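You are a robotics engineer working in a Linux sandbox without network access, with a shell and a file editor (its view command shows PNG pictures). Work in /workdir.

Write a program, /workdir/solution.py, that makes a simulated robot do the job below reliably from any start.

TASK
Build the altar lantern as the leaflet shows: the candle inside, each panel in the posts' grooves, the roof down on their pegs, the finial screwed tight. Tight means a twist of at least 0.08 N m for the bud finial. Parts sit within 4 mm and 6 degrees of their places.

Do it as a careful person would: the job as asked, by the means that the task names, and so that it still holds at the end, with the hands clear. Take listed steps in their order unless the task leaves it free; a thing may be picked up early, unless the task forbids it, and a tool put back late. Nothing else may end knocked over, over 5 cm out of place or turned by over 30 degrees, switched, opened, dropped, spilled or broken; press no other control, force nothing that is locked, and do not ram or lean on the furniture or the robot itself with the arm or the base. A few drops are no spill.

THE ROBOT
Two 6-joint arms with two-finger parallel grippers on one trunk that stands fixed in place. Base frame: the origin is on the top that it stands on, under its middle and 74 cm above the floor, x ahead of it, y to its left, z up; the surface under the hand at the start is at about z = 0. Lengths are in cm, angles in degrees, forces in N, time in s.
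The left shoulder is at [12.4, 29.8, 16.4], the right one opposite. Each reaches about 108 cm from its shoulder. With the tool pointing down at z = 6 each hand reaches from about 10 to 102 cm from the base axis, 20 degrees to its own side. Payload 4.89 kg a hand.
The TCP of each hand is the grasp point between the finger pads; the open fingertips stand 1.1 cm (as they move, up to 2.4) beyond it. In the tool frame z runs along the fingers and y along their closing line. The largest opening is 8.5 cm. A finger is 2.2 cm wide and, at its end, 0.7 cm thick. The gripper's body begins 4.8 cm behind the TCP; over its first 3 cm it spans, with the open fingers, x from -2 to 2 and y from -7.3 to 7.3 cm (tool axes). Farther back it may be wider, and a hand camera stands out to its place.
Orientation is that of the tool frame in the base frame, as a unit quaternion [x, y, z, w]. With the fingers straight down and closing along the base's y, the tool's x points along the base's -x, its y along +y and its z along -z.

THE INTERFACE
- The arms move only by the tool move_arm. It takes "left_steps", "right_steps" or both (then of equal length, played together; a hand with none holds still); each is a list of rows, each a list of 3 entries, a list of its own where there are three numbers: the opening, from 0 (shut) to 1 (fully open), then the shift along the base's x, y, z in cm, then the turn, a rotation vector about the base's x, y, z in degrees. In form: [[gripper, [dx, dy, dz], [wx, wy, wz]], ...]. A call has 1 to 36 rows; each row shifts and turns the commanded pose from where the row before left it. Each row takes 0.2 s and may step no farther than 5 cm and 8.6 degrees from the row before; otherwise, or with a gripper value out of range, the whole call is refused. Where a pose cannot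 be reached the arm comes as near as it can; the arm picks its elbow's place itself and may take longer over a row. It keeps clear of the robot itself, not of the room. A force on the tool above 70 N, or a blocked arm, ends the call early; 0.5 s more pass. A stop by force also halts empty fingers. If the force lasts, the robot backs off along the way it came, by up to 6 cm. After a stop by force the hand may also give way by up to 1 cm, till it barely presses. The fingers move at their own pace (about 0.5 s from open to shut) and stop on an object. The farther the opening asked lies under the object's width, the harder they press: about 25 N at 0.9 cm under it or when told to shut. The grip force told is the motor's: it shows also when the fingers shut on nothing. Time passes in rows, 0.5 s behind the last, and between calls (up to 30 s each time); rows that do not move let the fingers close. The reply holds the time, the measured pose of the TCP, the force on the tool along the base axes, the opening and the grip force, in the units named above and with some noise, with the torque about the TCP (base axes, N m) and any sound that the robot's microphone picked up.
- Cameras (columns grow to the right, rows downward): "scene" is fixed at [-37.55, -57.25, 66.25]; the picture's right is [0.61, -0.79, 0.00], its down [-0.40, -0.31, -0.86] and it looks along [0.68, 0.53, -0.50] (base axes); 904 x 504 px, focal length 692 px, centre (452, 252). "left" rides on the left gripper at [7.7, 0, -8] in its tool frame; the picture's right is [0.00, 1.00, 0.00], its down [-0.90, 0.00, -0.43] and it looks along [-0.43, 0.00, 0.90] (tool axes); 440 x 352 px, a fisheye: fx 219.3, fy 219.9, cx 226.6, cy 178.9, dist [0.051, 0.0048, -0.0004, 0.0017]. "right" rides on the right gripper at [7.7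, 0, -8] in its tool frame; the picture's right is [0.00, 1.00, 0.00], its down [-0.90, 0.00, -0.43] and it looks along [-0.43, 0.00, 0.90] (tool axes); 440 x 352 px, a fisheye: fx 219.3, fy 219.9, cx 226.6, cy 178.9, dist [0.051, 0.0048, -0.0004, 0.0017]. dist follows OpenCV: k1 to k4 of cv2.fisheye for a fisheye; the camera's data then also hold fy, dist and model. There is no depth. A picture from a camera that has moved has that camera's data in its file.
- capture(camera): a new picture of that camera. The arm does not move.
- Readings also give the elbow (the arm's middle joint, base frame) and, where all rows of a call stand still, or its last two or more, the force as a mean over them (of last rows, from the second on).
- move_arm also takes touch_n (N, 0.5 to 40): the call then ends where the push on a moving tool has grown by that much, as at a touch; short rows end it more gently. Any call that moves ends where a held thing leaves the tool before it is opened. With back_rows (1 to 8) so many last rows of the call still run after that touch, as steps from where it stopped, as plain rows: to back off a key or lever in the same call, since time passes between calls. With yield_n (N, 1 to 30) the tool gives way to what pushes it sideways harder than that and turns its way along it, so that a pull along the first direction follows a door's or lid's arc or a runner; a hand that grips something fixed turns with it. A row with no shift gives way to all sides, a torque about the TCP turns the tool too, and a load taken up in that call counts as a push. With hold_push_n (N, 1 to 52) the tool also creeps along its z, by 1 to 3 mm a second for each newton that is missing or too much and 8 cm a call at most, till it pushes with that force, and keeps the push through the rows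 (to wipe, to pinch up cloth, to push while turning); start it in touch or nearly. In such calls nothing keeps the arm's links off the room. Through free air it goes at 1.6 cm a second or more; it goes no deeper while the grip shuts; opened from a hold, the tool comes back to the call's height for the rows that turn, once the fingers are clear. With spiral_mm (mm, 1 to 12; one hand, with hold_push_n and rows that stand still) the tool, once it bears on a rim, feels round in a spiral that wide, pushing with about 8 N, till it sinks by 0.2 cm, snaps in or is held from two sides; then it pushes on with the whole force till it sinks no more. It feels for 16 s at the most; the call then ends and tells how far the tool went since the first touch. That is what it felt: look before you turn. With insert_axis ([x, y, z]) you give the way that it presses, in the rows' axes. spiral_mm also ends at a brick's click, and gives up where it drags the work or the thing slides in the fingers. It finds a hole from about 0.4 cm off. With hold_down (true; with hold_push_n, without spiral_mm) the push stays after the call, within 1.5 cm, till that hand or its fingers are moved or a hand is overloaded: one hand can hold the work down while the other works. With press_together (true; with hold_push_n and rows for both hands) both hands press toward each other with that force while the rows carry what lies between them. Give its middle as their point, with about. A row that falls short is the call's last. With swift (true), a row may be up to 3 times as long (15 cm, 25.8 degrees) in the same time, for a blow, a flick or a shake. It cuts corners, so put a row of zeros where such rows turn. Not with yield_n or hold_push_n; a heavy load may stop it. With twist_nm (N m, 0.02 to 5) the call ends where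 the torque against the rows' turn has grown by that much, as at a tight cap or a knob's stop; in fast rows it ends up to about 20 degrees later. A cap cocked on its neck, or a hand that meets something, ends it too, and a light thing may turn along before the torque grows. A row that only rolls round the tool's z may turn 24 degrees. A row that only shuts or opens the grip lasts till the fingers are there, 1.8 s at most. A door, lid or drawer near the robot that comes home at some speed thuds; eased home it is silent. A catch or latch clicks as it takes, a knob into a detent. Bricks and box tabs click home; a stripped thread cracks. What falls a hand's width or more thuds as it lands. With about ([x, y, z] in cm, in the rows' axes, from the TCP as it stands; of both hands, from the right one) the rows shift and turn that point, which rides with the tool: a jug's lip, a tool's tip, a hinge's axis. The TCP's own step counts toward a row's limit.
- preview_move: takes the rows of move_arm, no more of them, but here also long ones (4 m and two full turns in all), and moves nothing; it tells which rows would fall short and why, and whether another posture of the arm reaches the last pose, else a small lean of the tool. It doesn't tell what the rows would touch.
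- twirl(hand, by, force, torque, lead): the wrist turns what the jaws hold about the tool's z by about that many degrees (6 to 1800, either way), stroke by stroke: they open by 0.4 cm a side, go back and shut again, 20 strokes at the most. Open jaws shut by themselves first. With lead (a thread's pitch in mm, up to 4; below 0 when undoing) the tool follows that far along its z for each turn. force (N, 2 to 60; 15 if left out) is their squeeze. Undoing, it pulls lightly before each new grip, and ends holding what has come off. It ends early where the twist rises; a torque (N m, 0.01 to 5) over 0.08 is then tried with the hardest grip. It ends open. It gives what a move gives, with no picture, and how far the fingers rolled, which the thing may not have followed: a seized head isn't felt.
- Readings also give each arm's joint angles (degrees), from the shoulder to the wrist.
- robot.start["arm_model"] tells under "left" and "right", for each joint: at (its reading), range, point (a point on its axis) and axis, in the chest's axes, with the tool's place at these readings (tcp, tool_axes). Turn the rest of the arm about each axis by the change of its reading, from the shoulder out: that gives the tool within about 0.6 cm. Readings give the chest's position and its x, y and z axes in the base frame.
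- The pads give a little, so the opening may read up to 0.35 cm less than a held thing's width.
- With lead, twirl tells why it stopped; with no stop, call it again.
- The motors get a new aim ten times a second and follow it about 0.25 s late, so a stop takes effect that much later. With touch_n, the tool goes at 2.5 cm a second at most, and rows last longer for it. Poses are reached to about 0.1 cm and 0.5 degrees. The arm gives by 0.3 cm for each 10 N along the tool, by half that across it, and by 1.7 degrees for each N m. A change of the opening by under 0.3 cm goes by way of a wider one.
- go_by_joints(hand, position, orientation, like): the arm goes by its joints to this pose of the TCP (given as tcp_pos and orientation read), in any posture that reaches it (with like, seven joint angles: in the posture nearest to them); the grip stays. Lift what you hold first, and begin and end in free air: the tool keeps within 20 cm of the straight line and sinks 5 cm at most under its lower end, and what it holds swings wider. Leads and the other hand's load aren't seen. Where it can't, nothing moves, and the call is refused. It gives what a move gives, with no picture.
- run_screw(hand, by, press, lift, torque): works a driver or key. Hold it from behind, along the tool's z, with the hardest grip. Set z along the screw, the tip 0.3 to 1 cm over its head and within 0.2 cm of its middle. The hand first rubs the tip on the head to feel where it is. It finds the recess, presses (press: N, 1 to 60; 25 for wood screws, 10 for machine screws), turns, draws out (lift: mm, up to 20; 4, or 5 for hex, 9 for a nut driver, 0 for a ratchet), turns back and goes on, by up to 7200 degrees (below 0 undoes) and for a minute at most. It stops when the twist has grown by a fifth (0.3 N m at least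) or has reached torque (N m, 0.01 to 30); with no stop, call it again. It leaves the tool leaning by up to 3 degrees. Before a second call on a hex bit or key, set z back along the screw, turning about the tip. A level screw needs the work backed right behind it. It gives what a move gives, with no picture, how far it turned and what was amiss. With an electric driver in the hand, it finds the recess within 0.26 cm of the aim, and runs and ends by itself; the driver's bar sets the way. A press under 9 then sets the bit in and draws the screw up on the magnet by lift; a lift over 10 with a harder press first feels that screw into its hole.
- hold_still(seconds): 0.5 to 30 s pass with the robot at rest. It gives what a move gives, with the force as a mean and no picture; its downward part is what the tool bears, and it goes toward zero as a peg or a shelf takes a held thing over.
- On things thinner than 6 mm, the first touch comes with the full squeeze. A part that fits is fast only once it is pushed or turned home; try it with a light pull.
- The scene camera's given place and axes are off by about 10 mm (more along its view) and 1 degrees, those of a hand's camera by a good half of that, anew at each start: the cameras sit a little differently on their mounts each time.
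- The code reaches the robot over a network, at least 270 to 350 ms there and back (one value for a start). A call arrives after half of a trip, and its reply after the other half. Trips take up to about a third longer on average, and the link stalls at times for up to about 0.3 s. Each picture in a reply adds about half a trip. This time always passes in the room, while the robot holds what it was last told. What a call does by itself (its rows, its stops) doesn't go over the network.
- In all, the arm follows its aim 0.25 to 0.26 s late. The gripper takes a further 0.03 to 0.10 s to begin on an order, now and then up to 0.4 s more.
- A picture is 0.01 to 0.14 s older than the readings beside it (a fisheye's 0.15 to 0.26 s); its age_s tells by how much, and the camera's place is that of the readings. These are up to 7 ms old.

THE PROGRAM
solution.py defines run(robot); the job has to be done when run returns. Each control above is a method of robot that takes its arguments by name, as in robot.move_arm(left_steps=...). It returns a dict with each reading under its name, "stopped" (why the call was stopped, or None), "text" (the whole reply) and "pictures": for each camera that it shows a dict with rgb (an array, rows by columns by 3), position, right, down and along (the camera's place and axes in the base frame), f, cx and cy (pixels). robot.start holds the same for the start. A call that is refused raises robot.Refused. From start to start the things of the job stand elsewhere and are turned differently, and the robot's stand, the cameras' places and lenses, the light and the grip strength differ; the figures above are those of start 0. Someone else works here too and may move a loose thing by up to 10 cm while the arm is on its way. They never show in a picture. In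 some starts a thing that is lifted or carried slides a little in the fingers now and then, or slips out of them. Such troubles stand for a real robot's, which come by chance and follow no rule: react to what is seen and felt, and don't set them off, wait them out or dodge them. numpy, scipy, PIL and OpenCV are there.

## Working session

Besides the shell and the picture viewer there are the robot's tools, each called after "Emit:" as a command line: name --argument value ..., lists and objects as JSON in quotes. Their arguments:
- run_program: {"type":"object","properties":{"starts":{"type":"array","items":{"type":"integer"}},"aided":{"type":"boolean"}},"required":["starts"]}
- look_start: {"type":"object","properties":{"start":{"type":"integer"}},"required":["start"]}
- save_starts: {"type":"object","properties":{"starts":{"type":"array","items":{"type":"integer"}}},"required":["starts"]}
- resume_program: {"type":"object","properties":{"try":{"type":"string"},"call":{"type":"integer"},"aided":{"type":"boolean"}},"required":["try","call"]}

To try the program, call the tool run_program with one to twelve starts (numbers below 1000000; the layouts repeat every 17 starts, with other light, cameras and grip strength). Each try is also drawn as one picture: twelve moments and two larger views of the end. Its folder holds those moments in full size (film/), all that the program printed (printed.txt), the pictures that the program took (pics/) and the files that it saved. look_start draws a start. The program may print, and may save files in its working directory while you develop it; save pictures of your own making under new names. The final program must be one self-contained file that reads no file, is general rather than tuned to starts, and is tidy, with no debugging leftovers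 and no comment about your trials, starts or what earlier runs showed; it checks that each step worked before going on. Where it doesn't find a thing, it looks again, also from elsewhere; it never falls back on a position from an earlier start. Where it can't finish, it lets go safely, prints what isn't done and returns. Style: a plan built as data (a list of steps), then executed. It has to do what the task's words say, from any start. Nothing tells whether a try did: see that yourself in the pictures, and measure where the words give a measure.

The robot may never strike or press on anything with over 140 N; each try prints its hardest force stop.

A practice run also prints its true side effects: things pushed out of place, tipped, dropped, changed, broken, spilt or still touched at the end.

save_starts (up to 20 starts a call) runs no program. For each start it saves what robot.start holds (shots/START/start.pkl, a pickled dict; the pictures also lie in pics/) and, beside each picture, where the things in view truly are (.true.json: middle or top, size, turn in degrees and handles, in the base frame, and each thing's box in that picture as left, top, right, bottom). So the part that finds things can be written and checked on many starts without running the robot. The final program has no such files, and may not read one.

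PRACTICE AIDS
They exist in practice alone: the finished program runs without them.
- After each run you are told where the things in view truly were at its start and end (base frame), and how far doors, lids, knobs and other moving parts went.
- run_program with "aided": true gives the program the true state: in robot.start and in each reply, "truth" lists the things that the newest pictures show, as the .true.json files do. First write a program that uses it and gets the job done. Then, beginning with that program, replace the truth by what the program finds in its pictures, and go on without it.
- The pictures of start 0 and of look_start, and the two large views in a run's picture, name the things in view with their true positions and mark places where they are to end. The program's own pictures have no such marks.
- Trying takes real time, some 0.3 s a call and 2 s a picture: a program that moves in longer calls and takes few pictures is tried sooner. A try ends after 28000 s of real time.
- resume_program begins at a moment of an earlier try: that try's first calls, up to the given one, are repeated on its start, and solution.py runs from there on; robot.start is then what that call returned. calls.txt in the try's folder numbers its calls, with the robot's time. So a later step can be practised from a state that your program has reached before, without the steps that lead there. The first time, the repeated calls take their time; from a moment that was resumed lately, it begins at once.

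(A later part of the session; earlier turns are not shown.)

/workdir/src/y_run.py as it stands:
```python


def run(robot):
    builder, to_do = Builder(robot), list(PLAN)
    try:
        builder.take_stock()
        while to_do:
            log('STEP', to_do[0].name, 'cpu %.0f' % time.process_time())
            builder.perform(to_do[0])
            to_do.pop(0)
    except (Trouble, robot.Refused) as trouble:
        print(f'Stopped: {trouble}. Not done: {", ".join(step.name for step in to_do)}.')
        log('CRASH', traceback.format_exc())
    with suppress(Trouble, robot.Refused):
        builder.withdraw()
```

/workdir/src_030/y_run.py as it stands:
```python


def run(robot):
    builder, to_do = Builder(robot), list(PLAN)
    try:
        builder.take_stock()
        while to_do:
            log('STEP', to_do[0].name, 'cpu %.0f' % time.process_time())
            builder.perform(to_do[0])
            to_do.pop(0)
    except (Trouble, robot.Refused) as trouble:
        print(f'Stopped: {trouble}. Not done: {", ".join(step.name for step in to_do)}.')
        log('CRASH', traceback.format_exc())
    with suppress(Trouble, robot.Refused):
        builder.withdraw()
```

Emit:
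run_program --starts '[806,807,808,809,810,811]' --aided true

```text
start 806: the program ran to its end; ended at 2201 s after 1115 calls; force stops 0; side effects: none; picture: runs/034_start806/film.png
truly, at the start (base frame, cm): lantern base middle [28.0, -2.4, 2.0], turned -90.0 degrees; battery candle middle [14.7, -5.3, 3.1], turned -162.0 degrees; lantern post middle [18.4, 20.1, 7.0], turned 12.0 degrees; pierced panel middle [35.4, 25.1, 5.4], turned -6.0 degrees; lantern post middle [22.9, 21.0, 7.0], turned 12.0 degrees; pierced panel middle [35.1, 22.1, 5.4], turned -6.0 degrees; lantern post middle [19.3, 15.7, 7.0], turned 12.0 degrees; pierced panel middle [34.8, 19.1, 5.4], turned -6.0 degrees; lantern post middle [23.8, 16.6, 7.0], turned 12.0 degrees; pierced panel middle [34.5, 16.1, 5.4], turned -6.0 degrees; lantern post middle [20.2, 11.2, 7.0], turned 12.0 degrees; pierced panel middle [34.2, 13.1, 5.4], turned -6.0 degrees; lantern post middle [24.7, 12.2, 7.0], turned 12.0 degrees; pierced panel middle [33.9, 10.2, 5.4], turned -6.0 degrees; lantern roof middle [31.9, -31.6, 3.2], turned -73.0 degrees; bud finial middle [16.1, -20.5, 2.1], turned -35.0 degrees
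truly, at the end (base frame, cm): lantern base middle [27.9, -2.4, 2.0], turned -90.0 degrees; lantern post middle [27.9, -9.0, 7.8], turned -91.0 degrees; pierced panel middle [25.0, -7.3, 8.2], turned -31.0 degrees; pierced panel middle [22.2, -2.4, 8.2], turned 89.0 degrees; lantern post middle [22.1, -5.7, 7.8], turned -151.0 degrees; lantern post middle [22.2, 0.9, 7.8], turned 150.0 degrees; lantern roof middle [27.9, -2.4, 16.5], turned -30.0 degrees; bud finial middle [27.9, -2.4, 20.6], turned 7.0 degrees; post block middle [21.5, 16.1, 1.2], turned -79.0 degrees; lantern leaflet middle [56.5, -11.6, 13.3], turned -90.0 degrees; panel block middle [34.5, 18.0, 1.1], turned -95.0 degrees
post 4: it slipped out of the fingers
panel 1: it slipped out of the fingers
panel 2: it slipped out of the fingers
panel 3: it slipped out of the fingers
panel 4: it slipped out of the fingers
panel 4: the fingers did not get the panel
panel 5: it slipped out of the fingers
panel 6: it slipped out of the fingers
finial on its stud: it slipped out of the fingers

start 807: the program ran to its end; ended at 1755 s after 952 calls; force stops 0; side effects: none; picture: runs/034_start807/film.png
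truly, at the start (base frame, cm): lantern base middle [29.1, 1.2, 2.0], turned -166.0 degrees; battery candle middle [29.2, -39.0, 3.1], turned -85.0 degrees; lantern post middle [26.3, 28.1, 7.0], turned -36.0 degrees; pierced panel middle [39.9, 29.9, 5.4], turned 21.0 degrees; lantern post middle [30.0, 25.4, 7.0], turned -36.0 degrees; pierced panel middle [41.0, 27.1, 5.4], turned 21.0 degrees; lantern post middle [23.7, 24.5, 7.0], turned -36.0 degrees; pierced panel middle [42.0, 24.3, 5.4], turned 21.0 degrees; lantern post middle [27.4, 21.8, 7.0], turned -36.0 degrees; pierced panel middle [43.1, 21.5, 5.4], turned 21.0 degrees; lantern post middle [21.0, 20.8, 7.0], turned -36.0 degrees; pierced panel middle [44.2, 18.7, 5.4], turned 21.0 degrees; lantern post middle [24.8, 18.1, 7.0], turned -36.0 degrees; pierced panel middle [45.3, 15.9, 5.4], turned 21.0 degrees; lantern roof middle [32.0, -21.2, 3.2], turned -104.0 degrees; bud finial middle [11.9, -29.0, 2.1], turned -20.0 degrees
truly, at the end (base frame, cm): lantern base middle [29.3, 1.1, 2.0], turned -166.0 degrees; battery candle middle [29.3, 1.2, 6.3], turned -69.0 degrees; lantern post middle [24.7, 5.9, 7.8], turned 134.0 degrees; pierced panel middle [48.4, 33.2, 2.9], turned -67.0 degrees; lantern post middle [33.9, -3.6, 7.8], turned -46.0 degrees; pierced panel middle [30.7, -4.4, 8.2], turned -166.0 degrees; lantern post middle [31.1, 7.5, 7.8], turned 74.0 degrees; pierced panel middle [25.2, -2.8, 8.2], turned -46.0 degrees; lantern post middle [27.5, -5.2, 7.8], turned -106.0 degrees; pierced panel middle [23.8, 2.8, 8.2], turned -106.0 degrees; lantern post middle [35.7, 2.7, 7.8], turned 14.0 degrees; pierced panel middle [27.9, 6.7, 8.2], turned 13.0 degrees; lantern post middle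 [22.9, -0.4, 7.8], turned -166.0 degrees; pierced panel middle [33.4, 5.1, 8.2], turned -46.0 degrees; lantern roof middle [32.0, -21.2, 3.2], turned -104.0 degrees; bud finial middle [11.9, -29.0, 2.1], turned -20.0 degrees
post 1: it slipped out of the fingers
panel 1: it slipped out of the fingers
panel 2: it slipped out of the fingers
panel 3: it slipped out of the fingers
panel 4: it slipped out of the fingers
panel 5: it slipped out of the fingers
panel 6: it slipped out of the fingers
panel 6: no arm can take the panel to its place
panel 6: no arm can take the panel to its place
panel 6: no arm can take the panel to its place
panel 6: no arm can take the panel to its place
Stopped: panel 6 failed 5 times. Not done: panel 6, roof, finial on its stud, finial tight.

start 808: the program ran to its end; ended at 1595 s after 888 calls; force stops 0; side effects: none; picture: runs/034_start808/film.png
truly, at the start (base frame, cm): lantern base middle [39.0, -0.4, 2.0], turned 28.0 degrees; battery candle middle [16.8, -33.5, 3.1], turned 93.0 degrees; lantern post middle [18.3, 17.8, 7.0], turned -36.0 degrees; pierced panel middle [42.2, 31.9, 5.4], turned -4.0 degrees; lantern post middle [22.1, 15.1, 7.0], turned -36.0 degrees; pierced panel middle [41.9, 28.9, 5.4], turned -4.0 degrees; lantern post middle [15.7, 14.1, 7.0], turned -36.0 degrees; pierced panel middle [41.7, 25.9, 5.4], turned -4.0 degrees; lantern post middle [19.4, 11.4, 7.0], turned -36.0 degrees; pierced panel middle [41.5, 22.9, 5.4], turned -4.0 degrees; lantern post middle [13.1, 10.5, 7.0], turned -36.0 degrees; pierced panel middle [41.3, 20.0, 5.4], turned -4.0 degrees; lantern post middle [16.8, 7.8, 7.0], turned -36.0 degrees; pierced panel middle [41.1, 17.0, 5.4], turned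 -4.0 degrees; lantern roof middle [37.8, -30.3, 3.2], turned -67.0 degrees; lantern leaflet middle [61.9, -1.0, 13.3], turned -90.0 degrees
truly, at the end (base frame, cm): lantern base middle [39.0, -0.2, 2.0], turned 31.0 degrees; battery candle middle [38.9, -0.2, 6.3], turned 156.0 degrees; lantern post middle [38.8, 6.4, 7.8], turned 91.0 degrees; pierced panel middle [42.1, 32.1, 5.4], turned -4.0 degrees; lantern post middle [39.1, -6.8, 7.8], turned -89.0 degrees; pierced panel middle [41.9, 29.1, 5.4], turned -4.0 degrees; lantern post middle [44.6, 3.2, 7.8], turned 31.0 degrees; pierced panel middle [41.6, 26.1, 5.4], turned -4.0 degrees; lantern post middle [33.3, -3.6, 7.8], turned -149.0 degrees; pierced panel middle [46.5, 22.8, 4.8], turned 176.0 degrees; lantern post middle [44.7, -3.4, 7.8], turned -29.0 degrees; pierced panel middle [41.6, 4.8, 8.2], turned -29.0 degrees; lantern post middle [33.2, 2.9, 7.8], turned -28.0 degrees; pierced panel middle [44.7, -0.1, 8.2], turned -88.0 degrees; lantern roof middle [37.8, -30.3, 3.2], turned -67.0 degrees; bud finial middle [15.9, -26.6, 2.1], turned -127.0 degrees
post 4: it slipped out of the fingers
post 4: the left arm was stopped: out of reach
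post 4: the left arm was stopped: out of reach
post 4: the left arm was stopped: out of reach
panel 1: it slipped out of the fingers
panel 2: it slipped out of the fingers
panel 3: it slipped out of the fingers
panel 3: no arm can take the panel to its place
panel 3: no arm can take the panel to its place
panel 3: no arm can take the panel to its place
panel 3: no arm can take the panel to its place
Stopped: panel 3 failed 5 times. Not done: panel 3, panel 4, panel 5, panel 6, roof, finial on its stud, finial tight.

start 809: the program ran to its end; ended at 1878 s after 961 calls; force stops 0; side effects: none; picture: runs/034_start809/film.png
truly, at the start (base frame, cm): lantern base middle [37.6, -2.6, 2.0], turned -72.0 degrees; battery candle middle [23.0, -4.1, 3.1], turned 59.0 degrees; lantern post middle [12.4, 16.9, 7.0], turned 17.0 degrees; pierced panel middle [39.1, 28.2, 5.4], turned -26.0 degrees; lantern post middle [16.8, 18.2, 7.0], turned 17.0 degrees; pierced panel middle [37.8, 25.5, 5.4], turned -26.0 degrees; lantern post middle [13.7, 12.6, 7.0], turned 17.0 degrees; pierced panel middle [36.4, 22.9, 5.4], turned -26.0 degrees; lantern post middle [18.1, 13.9, 7.0], turned 17.0 degrees; pierced panel middle [35.1, 20.2, 5.4], turned -26.0 degrees; lantern post middle [15.0, 8.3, 7.0], turned 17.0 degrees; pierced panel middle [33.7, 17.5, 5.4], turned -26.0 degrees; lantern post middle [19.4, 9.6, 7.0], turned 17.0 degrees; pierced panel middle [32.4, 14.8, 5.4], turned -26.0 degrees; lantern roof middle [34.6, -31.2, 3.2], turned -146.0 degrees; bud finial middle [16.2, -28.5, 2.1], turned 110.0 degrees
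truly, at the end (base frame, cm): lantern base middle [37.7, -2.6, 2.0], turned -71.0 degrees; lantern post middle [35.6, 3.7, 7.8], turned 108.0 degrees; lantern post middle [39.8, -8.9, 7.8], turned -71.0 degrees; pierced panel middle [36.6, -8.2, 8.2], turned -11.0 degrees; pierced panel middle [32.3, -4.4, 8.2], turned -72.0 degrees; lantern post middle [33.4, -7.5, 7.8], turned -132.0 degrees; pierced panel middle [33.5, 1.2, 8.2], turned -132.0 degrees; lantern post middle [31.3, -1.3, 7.8], turned 168.0 degrees; lantern roof middle [37.7, -2.6, 16.5], turned -132.0 degrees; bud finial middle [37.7, -2.6, 20.6], turned 171.0 degrees; lantern leaflet middle [60.7, -2.9, 13.3], turned -89.0 degrees; panel block middle [35.8, 21.5, 1.1], turned -115.0 degrees
panel 1: it slipped out of the fingers
panel 2: it slipped out of the fingers
panel 3: it slipped out of the fingers
panel 4: it slipped out of the fingers
panel 5: it slipped out of the fingers
panel 6: it slipped out of the fingers
roof: it slipped out of the fingers
finial on its stud: it slipped out of the fingers

start 810: the program ran to its end; ended at 2135 s after 1047 calls; force stops 0; side effects: none; picture: runs/034_start810/film.png
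truly, at the start (base frame, cm): lantern base middle [24.6, -3.2, 2.0], turned 48.0 degrees; battery candle middle [9.1, 3.9, 3.1], turned -84.0 degrees; lantern post middle [18.6, 21.4, 7.0], turned 1.0 degrees; pierced panel middle [31.4, 30.7, 5.4], turned 8.0 degrees; lantern post middle [23.2, 21.5, 7.0], turned 1.0 degrees; pierced panel middle [31.8, 27.7, 5.4], turned 8.0 degrees; lantern post middle [18.7, 16.9, 7.0], turned 1.0 degrees; pierced panel middle [32.3, 24.8, 5.4], turned 8.0 degrees; lantern post middle [23.3, 17.0, 7.0], turned 1.0 degrees; pierced panel middle [32.7, 21.8, 5.4], turned 8.0 degrees; lantern post middle [18.9, 12.4, 7.0], turned 1.0 degrees; pierced panel middle [33.1, 18.8, 5.4], turned 8.0 degrees; lantern post middle [23.5, 12.5, 7.0], turned 1.0 degrees; pierced panel middle [33.5, 15.9, 5.4], turned 8.0 degrees; lantern roof middle [23.1, -29.1, 3.2], turned 0.0 degrees; bud finial middle [8.3, -14.1, 2.1], turned 52.0 degrees
truly, at the end (base frame, cm): lantern base middle [24.7, -3.2, 2.0], turned 48.0 degrees; lantern post middle [22.6, 3.0, 7.8], turned 109.0 degrees; lantern post middle [26.8, -9.5, 7.8], turned -72.0 degrees; pierced panel middle [23.6, -8.8, 8.2], turned -11.0 degrees; pierced panel middle [19.3, -5.1, 8.2], turned 109.0 degrees; lantern post middle [20.3, -8.2, 7.8], turned -132.0 degrees; pierced panel middle [20.4, 0.6, 8.2], turned 48.0 degrees; lantern post middle [18.2, -1.9, 7.8], turned 168.0 degrees; lantern roof middle [24.7, -3.2, 16.5], turned -11.0 degrees; bud finial middle [24.7, -3.2, 20.6], turned 66.0 degrees; lantern leaflet middle [49.6, 4.6, 13.3], turned -88.0 degrees; post block middle [21.0, 16.9, 1.2], turned -89.0 degrees
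candle: it slipped out of the fingers
panel 1: it slipped out of the fingers
panel 2: it slipped out of the fingers
panel 3: it slipped out of the fingers
panel 4: it slipped out of the fingers
panel 5: it slipped out of the fingers
panel 6: it slipped out of the fingers
roof: it slipped out of the fingers

start 811: the program ran to its end; ended at 2073 s after 1063 calls; force stops 0; side effects: none; picture: runs/034_start811/film.png
truly, at the start (base frame, cm): lantern base middle [24.5, -3.1, 2.0], turned 159.0 degrees; battery candle middle [18.4, -25.9, 3.1], turned -108.0 degrees; lantern post middle [25.3, 25.3, 7.0], turned -18.0 degrees; pierced panel middle [38.6, 26.6, 5.4], turned -3.0 degrees; lantern post middle [29.6, 23.9, 7.0], turned -18.0 degrees; pierced panel middle [38.5, 23.6, 5.4], turned -3.0 degrees; lantern post middle [23.9, 21.0, 7.0], turned -18.0 degrees; pierced panel middle [38.3, 20.6, 5.4], turned -3.0 degrees; lantern post middle [28.2, 19.6, 7.0], turned -18.0 degrees; pierced panel middle [38.2, 17.6, 5.4], turned -3.0 degrees; lantern post middle [22.5, 16.7, 7.0], turned -18.0 degrees; pierced panel middle [38.1, 14.6, 5.4], turned -3.0 degrees; lantern post middle [26.8, 15.3, 7.0], turned -18.0 degrees; pierced panel middle [37.9, 11.6, 5.4], turned -3.0 degrees; lantern roof middle [40.0, -29.3, 3.2], turned 102.0 degrees; bud finial middle [17.3, -32.8, 2.1], turned -119.0 degrees
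truly, at the end (base frame, cm): lantern base middle [24.5, -3.1, 2.0], turned 159.0 degrees; lantern post middle [25.5, -9.7, 7.8], turned -81.0 degrees; pierced panel middle [22.5, -8.5, 8.2], turned -21.0 degrees; pierced panel middle [18.8, -4.1, 8.2], turned -81.0 degrees; lantern post middle [19.4, -7.3, 7.8], turned -141.0 degrees; lantern post middle [18.3, -0.8, 7.8], turned 160.0 degrees; lantern roof middle [24.5, -3.2, 16.5], turned 99.0 degrees; bud finial middle [24.5, -3.2, 20.6], turned -75.0 degrees; lantern leaflet middle [56.3, 4.5, 13.3], turned -90.0 degrees; post block middle [26.0, 20.2, 1.2], turned -108.0 degrees
post 1: it slipped out of the fingers
panel 1: it slipped out of the fingers
panel 2: it slipped out of the fingers
panel 3: it slipped out of the fingers
panel 4: it slipped out of the fingers
panel 5: it slipped out of the fingers
panel 6: it slipped out of the fingers
finial on its stud: it slipped out of the fingers
```

```bash
cd /workdir; ls; wc -l src/*; cat build.sh final.sh; cat faults.py
```

```text
build.sh
cal.pkl
cal1.py
cases.py
crops.py
data.py
dev.py
ed.py
exp.py
exp_collect.py
faults.py
faults_old.py
final.sh
final_030.py
flog.sh
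heldset.py
lib.py
mock.py
mont.py
moved.py
ov.py
ovl.py
pics
runs
rv.py
shots
solution.py
src
src_020
src_030
start0
summ.py
t.py
t1.py
t10.py
t11.py
t12.py
t13.py
t14.py
t15.py
t16.py
t17.py
t18.py
t19.py
t2.py
t20.py
t21.py
t22.py
t23.py
t24.py
t25.py
t26.py
t27.py
t28.py
t29.py
t3.py
t30.py
t31.py
t4.py
t5.py
t6.py
t7.py
t8.py
t9.py
view
where.py
    12 src/a_head.py
   359 src/b_arm.py
   139 src/c_shapes.py
   254 src/d_sight.py
   178 src/e_survey.py
   170 src/exp.py
   178 src/exp2.py
    15 src/exp3.py
   236 src/f_bench.py
   123 src/f_find.py
   402 src/g_build.py
    15 src/h_plan.py
    26 src/x_dev.py
    15 src/y_run.py
    55 src/z_dev.py
  2177 total
#!/bin/bash
# usage: build.sh [extra files]   (development build)
cd /workdir; cat src/[a-w]_*.py src/x_dev.py "$@" > solution.py; cat src/[a-w]_*.py src/x_dev.py > lib.py; python3 -c "import ast;ast.parse(open('/workdir/solution.py').read())"
#!/bin/bash
cd /workdir; cat src/[a-w]_*.py src/y_run.py | grep -vE '^\s*(log|trace|keep)\(' > solution.py
python3 -c "import ast;ast.parse(open('/workdir/solution.py').read())"; wc solution.py; grep -nE '\b(log|trace|keep|six|dump|truth|pickle)\b' solution.py
FAULTS = {806: {'panel 1': [('carry', (0, -0.74))], 'panel 2': [('carry', (1, 0.6))], 'panel 3': [('carry', (3, 0.56))], 'panel 4': [('carry', (1, -0.45))], 'panel 5': [('carry', (1, 0.19))], 'panel 6': [('carry', (2, 0.33))], 'post 4': [('carry', (1, 0.08))], 'finial on its stud': [('carry', (2, 0.0))]}, 807: {'panel 1': [('carry', (0, 0.67))], 'panel 2': [('carry', (1, -0.06))], 'panel 3': [('carry', (1, 0.73))], 'panel 4': [('carry', (2, 0.71))], 'panel 5': [('carry', (2, -0.6))], 'panel 6': [('carry', (1, -0.47))], 'roof': [('carry', (1, -0.65))], 'post 1': [('carry', (1, 0.9))]}, 808: {'panel 1': [('carry',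 (3, 0.11))], 'panel 2': [('carry', (2, 0.53))], 'panel 3': [('carry', (3, 0.05))], 'panel 4': [('carry', (1, 0.52))], 'panel 5': [('carry', (1, -0.25))], 'panel 6': [('carry', (2, -0.61))], 'post 4': [('carry', (1, -0.02))], 'finial on its stud': [('carry', (2, 0.0))]}, 809: {'panel 1': [('carry', (1, 0.29))], 'panel 2': [('carry', (2, 0.72))], 'panel 3': [('carry', (2, -0.27))], 'panel 4': [('carry', (3, 0.76))], 'panel 5': [('carry', (3, -0.08))], 'panel 6': [('carry', (3, -0.5))], 'roof': [('carry', (1, 0.49))], 'finial on its stud': [('carry', (2, -0.34))]}, 810: {'panel 1': [('carry', (3, 0.6))], 'panel 2': [('carry', (2, 0.03))], 'panel 3': [('carry', (3, 0.21))], 'panel 4': [('carry', (2, -0.34))], 'panel 5': [('carry', (1, -0.02))], 'panel 6': [('carry', (1, 0.78))], 'candle': [('carry', (0, 0.73))], 'roof': [('carry', (1, 0.89))]}, 811: {'panel 1': [('carry', (0, -0.79))], 'panel 2': [('carry', (3, -0.81))], 'panel 3': [('carry', (2, -0.49))], 'panel 4': [('carry', (0, 0.46))], 'panel 5': [('carry', (1, 0.64))], 'panel 6': [('carry', (1, 0.58))], 'post 1': [('carry', (0, -0.8))], 'finial on its stud': [('carry', (1, -0.59))]}}
```

```bash
cd /workdir; cat src/a_head.py src/b_arm.py
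```

```text
"""Builds the altar lantern. Lengths are in cm, angles in degrees, forces in N."""
import itertools
from collections import namedtuple
from contextlib import suppress

import cv2
import numpy as np
from scipy.ndimage import binary_dilation, binary_erosion, binary_fill_holes, binary_opening, gaussian_filter1d
from scipy.spatial import cKDTree
from scipy.spatial.distance import cdist
from scipy.spatial.transform import Rotation


# ---------------------------------------------------------------- geometry

ORIGIN, UP, OWN = np.zeros(3), np.array([0.0, 0.0, 1.0]), np.eye(4)


def wrap(angle, period=360.0):
    return (angle + period / 2) % period - period / 2


def heading(angle):
    """Level unit vectors at these angles from the x axis."""
    a = np.radians(angle)
    return np.stack([np.cos(a), np.sin(a), np.zeros_like(a)], -1)


def bearing(v):
    return np.degrees(np.arctan2(v[..., 1], v[..., 0]))


def unit(v):
    return v / np.maximum(np.linalg.norm(v, axis=-1, keepdims=True), 1e-9)


def frame(place=(0, 0, 0), turn=(0, 0, 0)):
    """A rigid motion from a shift and a rotation vector."""
    T = np.eye(4)
    T[:3, :3] = Rotation.from_rotvec(turn, degrees=True).as_matrix()
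    T[:3, 3] = place
    return T


def upright(x, y, z=0.0, yaw=0.0):
    return frame((x, y, z), (0, 0, yaw))


def apply(T, points):
    return np.asarray(points) @ T[:3, :3].T + T[:3, 3]


def turn_between(T_from, T_to):
    """The rotation vector, in base axes, that takes one frame's axes to another's."""
    return Rotation.from_matrix(T_to[:3, :3] @ T_from[:3, :3].T).as_rotvec(degrees=True)


def tool_pose(place, yaw, pitch=0.0):
    """A pose (x, y, z, yaw, roll, pitch); pitch swings the fingers away from the camera, roll tilts their closing line."""
    return np.array([*place, yaw, 0.0, pitch])


def tool_frames(poses):
    poses = np.asarray(poses, float)
    yaw, (roll, pitch) = poses[..., 3], np.radians([poses[..., 4:5], poses[..., 5:]])
    ahead, aside = heading(yaw), heading(yaw + 90)
    over = UP * np.cos(roll) - aside * np.sin(roll)
    T = np.zeros(poses.shape[:-1] + (4, 4))
    T[..., :3, 0] = -ahead * np.cos(pitch) - over * np.sin(pitch)
    T[..., :3, 1] = aside * np.cos(roll) + UP * np.sin(roll)
    T[..., :3, 2] = ahead * np.sin(pitch) - over * np.cos(pitch)
    T[..., :3, 3] = poses[..., :3]
    T[..., 3, 3] = 1
    return T


def pose_of(T):
    yaw = wrap(bearing(T[:3, 1]) - 90)
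    ahead = heading(yaw) @ T[:3, :3]
    return np.array([*T[:3, 3], yaw, *np.degrees([np.arcsin(T[2, 1]), np.arctan2(ahead[2], -ahead[0])])])


def raised(pose, dz):
    return pose + np.array([0, 0, dz, 0, 0, 0])


def chain(a, b, radius, count):
    """Spheres (x, y, z, r) that fill the capsules from points a to points b."""
    a, b = np.asarray(a, float), np.asarray(b, float)
    t = np.linspace(0, 1, count)[:, None]
    centres = a[..., None, :] * (1 - t) + b[..., None, :] * t
    return np.concatenate([centres, np.full(centres.shape[:-1] + (1,), radius)], -1)


class Obstacles:
    """Thin columns (x, y, top) that stand on the bench, and spheres (x, y, z, r)."""

    def __init__(self, columns, spheres):
        points = np.vstack([columns - drop * UP for drop in np.arange(0, 90, 1.5)])
        self.tree, self.spheres = cKDTree(points[points[:, 2] > 0]), spheres

    def gap(self, spheres):
        centres, radii = spheres[..., :3].reshape(-1, 3), spheres[..., 3].ravel()
        to_columns = self.tree.query(centres, distance_upper_bound=12)[0] - 0.4
        to_spheres = (cdist(centres, self.spheres[:, :3]) - self.spheres[:, 3]).min(1)
        return (np.minimum(to_columns, to_spheres) - radii).min()


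# ---------------------------------------------------------------- the arms

FULL_OPENING = 8.5
LOOSE_HEIGHT = 6.3  # of the tallest thing that someone may have put in the way
CAMERA = frame((7.7, 0.0, -8.0), (0, -25.5, 0)) @ upright(0, 0, 0, 90)
STILL = (np.zeros(3), np.zeros(3))
MAST = np.vstack([chain([0.5, 0, 1], [0.5, 0, 3], 5.2, 2), *[chain([-9, y, 9], [5.5, y, 9], 1.6, 11) for y in (-1.2, 1.2)],
                  chain([1, 0, 10], [-15, 0, 88], 2.3, 24), [[-10, 0, 84, 8]]])


def fingertip(opening):
    """How far the fingertips stand beyond the TCP."""
    return np.sqrt(5.715 ** 2 - (opening / 2 - 0.5) ** 2) - 3.3


def hand_spheres(opening):
    """The gripper and its camera as spheres in the tool frame; the last two are the fingertips."""
    y, z = opening / 2, fingertip(opening)
    finger = np.array([[0, y + 0.4, z - 1.0, 1.0], [0, y + 0.6, z - 2.8, 1.2], [0, y + 0.7, z - 5.5, 1.5],
                       [0, y + 2.3, z - 5.8, 1.2], [0, y / 2 + 3.6, z - 8.0, 1.8], [0, 4.2, -8.5, 2.2]])
    body = [[0, 0, -7.0, 2.2], [0, 0, -10.5, 3.9], [0, 0, -13, 3.9], [4.8, 0, -11.5, 2.0], [8.3, 0, -9.5, 2.8]]
    return np.vstack([body, *zip(finger[::-1], finger[::-1] * [1, -1, 1, 1])])


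class Trouble(Exception):
    """A step did not go as planned."""


class Slipped(Trouble):
    """The held part left the fingers."""


class Cramped(Trouble):
    """There is no room to take a part to a place."""


class Arm:
    """One arm: its shape, its readings and its moves."""

    SHOULDER_Z, OFFSET, UPPER, FORE, WRIST, HAND = 16.4, 13.4, 42.5, 39.2, 10.0, 24.2

    def __init__(self, robot, side):
        self.robot, self.side = robot, side
        self.inward = 1 if side == 'right' else -1
        self.foot = np.array([*robot.start['arm_model'][side]['point'][0][:2], 0.0])
        self.hand, self.mount = Part('hand', np.eye(4), solids=[]), Part('mount', np.eye(4), solids=[])
        self.load = np.zeros((0, 4))
        self.read(robot.start)
        self.aim = self.tool.copy()
        self.grip = min(self.width, FULL_OPENING)

    def read(self, reply):
        turn = Rotation.from_quat(reply[f'{self.side}_orientation']).as_rotvec(degrees=True)
        self.hand.local = frame(reply[f'{self.side}_tcp_pos'], turn)
        self.force = np.array(reply[f'{self.side}_contact_force'])
        self.width = reply[f'{self.side}_width']
        self.reply = reply

    @property
    def tool(self):
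        return self.hand.local

    @property
    def pose(self):
        return pose_of(self.tool)

    def swing(self, poses):
        """The bearing of the arm's plane, and the wrist's distance along it."""
        T = tool_frames(poses)
        wrist = T[..., :3, 3] - self.HAND * T[..., :3, 2] - self.foot
        out = np.sqrt(np.maximum(wrist[..., 0] ** 2 + wrist[..., 1] ** 2 - self.OFFSET ** 2, 1e-6))
        return bearing(wrist) - self.inward * np.degrees(np.arctan2(self.OFFSET, out)), out

    def in_plane(self, swing, out, z, roll=0.0):
        """The pose with the fingers down, given by the arm's plane."""
        p = self.foot + out * heading(swing) + self.inward * self.OFFSET * heading(swing + 90)
        return tool_pose(p + z * UP, swing + roll)

    def unwound(self, pose):
        """The same pose with the yaw that the wrist reaches without passing its end."""
        pose = np.array(pose, float)
        swing = self.swing(pose)[0]
        pose[3] = swing + wrap(pose[3] - swing)
        return pose

    def shape(self, poses, opening, load):
        """Spheres of the arm's root, its middle and its hand at these poses, and how far its joints stay from their ends."""
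        poses = np.atleast_2d(poses)
        T = tool_frames(poses)
        along = T[:, :3, 2]
        swing, out = self.swing(poses)
        u, v = heading(swing), self.inward * heading(swing + 90)
        normal = np.cross(v, along)
        link = -self.inward * unit(normal)
        wrist = T[:, :3, 3] - self.HAND * along
        bend = wrist - self.WRIST * link
        hub = np.broadcast_to(self.foot + self.SHOULDER_Z * UP, u.shape)
        a, b = np.sum((bend - hub) * u, 1), bend[:, 2] - self.SHOULDER_Z
        fold = np.arccos(np.clip((a * a + b * b - self.UPPER ** 2 - self.FORE ** 2) / (2 * self.UPPER * self.FORE), -1, 1))
        lean = np.arctan2(a, b) - np.arctan2(self.FORE * np.sin(fold), self.UPPER + self.FORE * np.cos(fold))
        elbow = hub + self.UPPER * (np.sin(lean)[:, None] * u + np.cos(lean)[:, None] * UP)
        roll = np.degrees(np.arccos(np.clip(-np.sum(T[:, :3, 0] * link, 1), -1, 1)))
        slack = np.min([74.5 - np.abs(np.degrees(fold) - 88), 172.5 - roll, out - 7.5, 60 * np.linalg.norm(normal, axis=1) - 23.5])
        root = np.hstack([chain(hub - 13 * UP, hub - 7 * UP, 6.8, 2), chain(hub, hub + 15.5 * v, 6.1, 5),
                          chain(hub + 13.8 * v, elbow + 13.8 * v, 5.0, 11)])
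        middle = np.hstack([chain(elbow, elbow + 14.7 * v, 5.8, 4), chain(elbow + 0.7 * v, bend - 12.7 * v, 4.0, 11),
                            chain(bend - 14.5 * v, bend, 4.0, 5), chain(bend - link, wrist, 4.0, 4),
                            chain(wrist - 2 * along, wrist + 9 * along, 4.0, 4)])
        local = np.vstack([hand_spheres(opening), load])
        hand = np.concatenate([np.einsum('nij,mj->nmi', T[:, :3, :3], local[:, :3]) + T[:, None, :3, 3],
                               np.broadcast_to(local[:, 3:], (len(T), len(local), 1))], -1)
        return root, middle, hand, slack

    def spheres(self, pose):
        return np.hstack(self.shape(pose, self.width, self.load)[:3])[0]

    def gaps(self, poses, obstacles, opening, load, floor=0.0):
        """How far the arm stays from the obstacles, from where the robot holds it off itself, the hand from both
        the obstacles and a level floor, and the joints from their ends."""
        root, middle, hand, slack = self.shape(poses, opening, load)
        if slack < -10:
            return np.full(4, -100.0)
        ends = np.hstack([middle[:, 12:], hand])
        own = np.linalg.norm(ends[:, :, None, :3] - root[:, None, :, :3], axis=-1) - ends[:, :, None, 3] - root[:, None, :, 3]
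        low = np.hstack([middle, hand if floor else hand[:, :-2 - len(load)]])
        return np.array([obstacles.gap(np.hstack([root, middle])), own.min() - 3.0,
                         min(obstacles.gap(hand), (low[..., 2] - low[..., 3]).min() - floor), slack])

    def clearance(self, poses, *scene):
        return self.gaps(poses, *scene).min()

    def leg(self, start, goal, curved=False):
        """Poses a row apart from one pose to another: straight, or round the arm's foot."""
        t = np.linspace(0, 1, 50)[:, None]
        dense = start + (goal - start) * t
        if curved:
            ends = np.array([start[:3], goal[:3]]) - self.foot
            angle, radius = bearing(ends), np.hypot(ends[:, 0], ends[:, 1])
            dense[:, :2] = (self.foot + (radius[0] + np.diff(radius) * t) * heading(angle[0] + np.diff(angle) * t[:, 0]))[:, :2]
        steps = np.diff(dense, axis=0)
        rows = 49 * max(np.linalg.norm(steps[:, :3], axis=1).max() / 4.0, np.linalg.norm(steps[:, 3:], axis=1).max() / 7.5)
        at = np.linspace(0, 49, int(rows) + 2)
        return np.array([np.interp(at, np.arange(50), column) for column in dense.T]).T

    def route(self, start, goal, *scene):
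        """The lowest clear way up, across and down between two poses, or else the clearest: (clearance, poses)."""
        start, goal = self.unwound(start), self.unwound(goal)
        ends = [self.gaps(pose, *scene) for pose in (start, goal)]
        # What is tight at either end may stay as tight on the way up and down; a joint may also on the way across.
        allowed, extra = np.maximum(1.8, 2.8 - np.array(ends)), [0, 0, 0, max(2.8 - ends[0][3], 0)]
        best, merit = (-100.0, None), -100.0
        for height in [0, *np.arange(min(start[2], goal[2]) + 4, 53, 4)] if ends[0][3] > -10 and ends[1][3] > 0.5 else []:
            a, b = raised(start, max(height - start[2], 0)), raised(goal, max(height - goal[2], 0))
            up, down = self.leg(start, a), self.leg(b, goal)
            shafts = np.min([self.gaps(poses, *scene) + more for poses, more in zip((up, down), allowed)], 0)
            for curved in (False, True) if shafts.min() > 0 else ():
                across = self.leg(a, b, curved)
                gaps = np.min([self.gaps(across, *scene, LOOSE_HEIGHT) + extra, shafts], 0).clip(max=2.5)
                if gaps.sum() + 10 * min(gaps.min(), 0.6) > merit + 0.1:
                    merit = gaps.sum() + 10 * min(gaps.min(), 0.6)
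                    best = gaps.min(), np.vstack([poses[1:] for poses in (up, across, down) if np.ptp(poses, axis=0).any()] or [goal])
                if gaps.min() == 2.5:
                    return best
        return best

    def refuses(self, *ways):
        """Whether the robot itself would stop short somewhere along these ways."""
        poses = [way[int(index)] for way in ways for index in np.linspace(0, len(way) - 1, min(len(way), 17))]
        frames = [self.aim, *tool_frames(poses)]
        steps = [[self.grip / FULL_OPENING, (U[:3, 3] - T[:3, 3]).tolist(), turn_between(T, U).tolist()]
                 for T, U in zip(frames, frames[1:])]
        preview = self.robot.preview_move(**{f'{self.side}_steps': steps})
        log('   preview', preview['text'][:200])
        return 'fall short' in preview['text']

    def send(self, rows, **options):
        """Plays rows of (shift, turn) with the present grip; tells whether a touch ended them."""
        steps = [[self.grip / FULL_OPENING, shift.tolist(), turn.tolist()] for shift, turn in rows]
        try:
            self.read(self.robot.move_arm(**{f'{self.side}_steps': steps}, **options))
        except self.robot.Refused as refusal:
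            raise Trouble(f'a move was refused: {refusal}') from refusal
        for shift, turn in rows:
            self.aim[:3, :3] = frame(turn=turn)[:3, :3] @ self.aim[:3, :3]
            self.aim[:3, 3] += shift
        trace(self, rows, options)
        stopped = self.reply['stopped'] or ''
        if 'touch_n' in options and 'as was asked' in stopped or 'hold_push_n' in options:
            self.aim[2, 3] = self.tool[2, 3]
        elif stopped or 'out of reach' in self.reply['text']:
            self.aim = self.tool.copy()
            if 'left the tool' in stopped:
                raise Slipped('it slipped out of the fingers')
            raise Trouble(f'the {self.side} arm was stopped: {stopped or "out of reach"}')
        return bool(stopped)

    def follow(self, poses):
        """Moves through free air along some poses, and comes to rest."""
        frames = [self.aim, *tool_frames(poses)]
        rows = []
        for T, U in zip(frames, frames[1:]):
            shift, turn = U[:3, 3] - T[:3, 3], turn_between(T, U)
            count = int(max(np.linalg.norm(shift) / 4.9, np.linalg.norm(turn) / 8.4)) + 1
            rows += [(shift / count, turn / count)] * count
        rows += [STILL] * 2
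        for first in range(0, len(rows), 36):
            self.send(rows[first:first + 36])
        miss, twist = self.tool[:3, 3] - self.aim[:3, 3], turn_between(self.aim, self.tool)
        self.aim[:3, 3] += np.where(np.abs(miss) > 0.2, 1.0, 0.3) * miss
        self.aim[:3, :3] = frame(turn=np.where(np.abs(twist) > 0.5, 1.0, 0.3) * twist)[:3, :3] @ self.aim[:3, :3]

    def unfold(self):
        """Brings an arm that is bent over backward across its shoulder, and round to the front with its elbow up."""
        shoulder = self.reply[f'{self.side}_joint angles'][0]
        if abs(wrap(self.inward * shoulder - self.swing(self.pose)[0])) > 20:
            poses = [self.in_plane(self.inward * angle, 27, 52) for angle in np.linspace(shoulder, -25, 24)]
            T = tool_frames(poses[0])
            self.read(self.robot.go_by_joints(hand=self.side, position=T[:3, 3].tolist(), like=[shoulder, -20, 0, 85, 65, 90, 0],
                                              orientation=Rotation.from_matrix(T[:3, :3]).as_quat().tolist()))
            log('UNFOLD', self.reply['text'])
            self.aim = self.tool.copy()
            self.follow(poses)

    def glide(self, goal, point=ORIGIN):
        """Sinks to a nearby pose in short stages, each of which mends what the last one missed at a point of the tool;
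        tells whether a touch stopped it."""
        wanted = tool_frames(goal)
        for stages in (4, 3, 2, 1, 1, 1, 1):
            shift, turn = apply(wanted, point) - apply(self.tool, point), turn_between(self.tool, wanted)
            turn *= np.abs(turn) > [0.55, 0.55, 0.3]
            if np.hypot(*shift[:2]) < 0.05 and not turn.any() and abs(shift[2]) < 0.12:
                break
            shift -= np.cross(np.radians(turn), self.tool[:3, :3] @ point)
            shift *= np.where(np.abs(shift) > 0.15, 1.0, 0.8) / [1, 1, stages]
            count = int(max(np.linalg.norm(shift) / 0.4, np.linalg.norm(turn) / 3)) + 1
            if self.send([(shift / count, turn / count)] * count + [STILL], touch_n=6):
                return True
        return False

    def lower(self, distance, step, touch):
        """Goes down by a distance or until a touch of this force; tells whether it touched."""
        count = min(int(abs(distance) / step) + 1, 36)
        return self.send([(-UP * distance / count, STILL[1])] * count, touch_n=touch)

    def rise(self, distance, step=0.6):
        count = min(int(abs(distance) / step) + 1, 35)
        self.send([(UP * distance / count, STILL[1])] * count + [STILL])

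    def push(self, force, rows, twist=0.0, point=ORIGIN):
        """Presses down for some rows, first twisting about the upright line through a point of the tool."""
        turn = twist / 2 * UP
        shift = np.cross(self.tool[:3, :3] @ point, np.radians(turn))
        self.send([(shift, turn)] * 2 + [STILL] * (rows - 2), hold_push_n=force, insert_axis=[0, 0, -1])

    def twirl(self, angle, torque, pitch):
        """Turns what stands between the jaws down its thread; tells why it stopped early, if it did."""
        self.read(self.robot.twirl(hand=self.side, by=angle, force=15, torque=torque, lead=10 * pitch))
        self.aim, self.grip = self.tool.copy(), self.width
        return self.reply['stopped'] or ''

    def set_grip(self, opening):
        self.grip = opening
        self.send([STILL] * 2)
```

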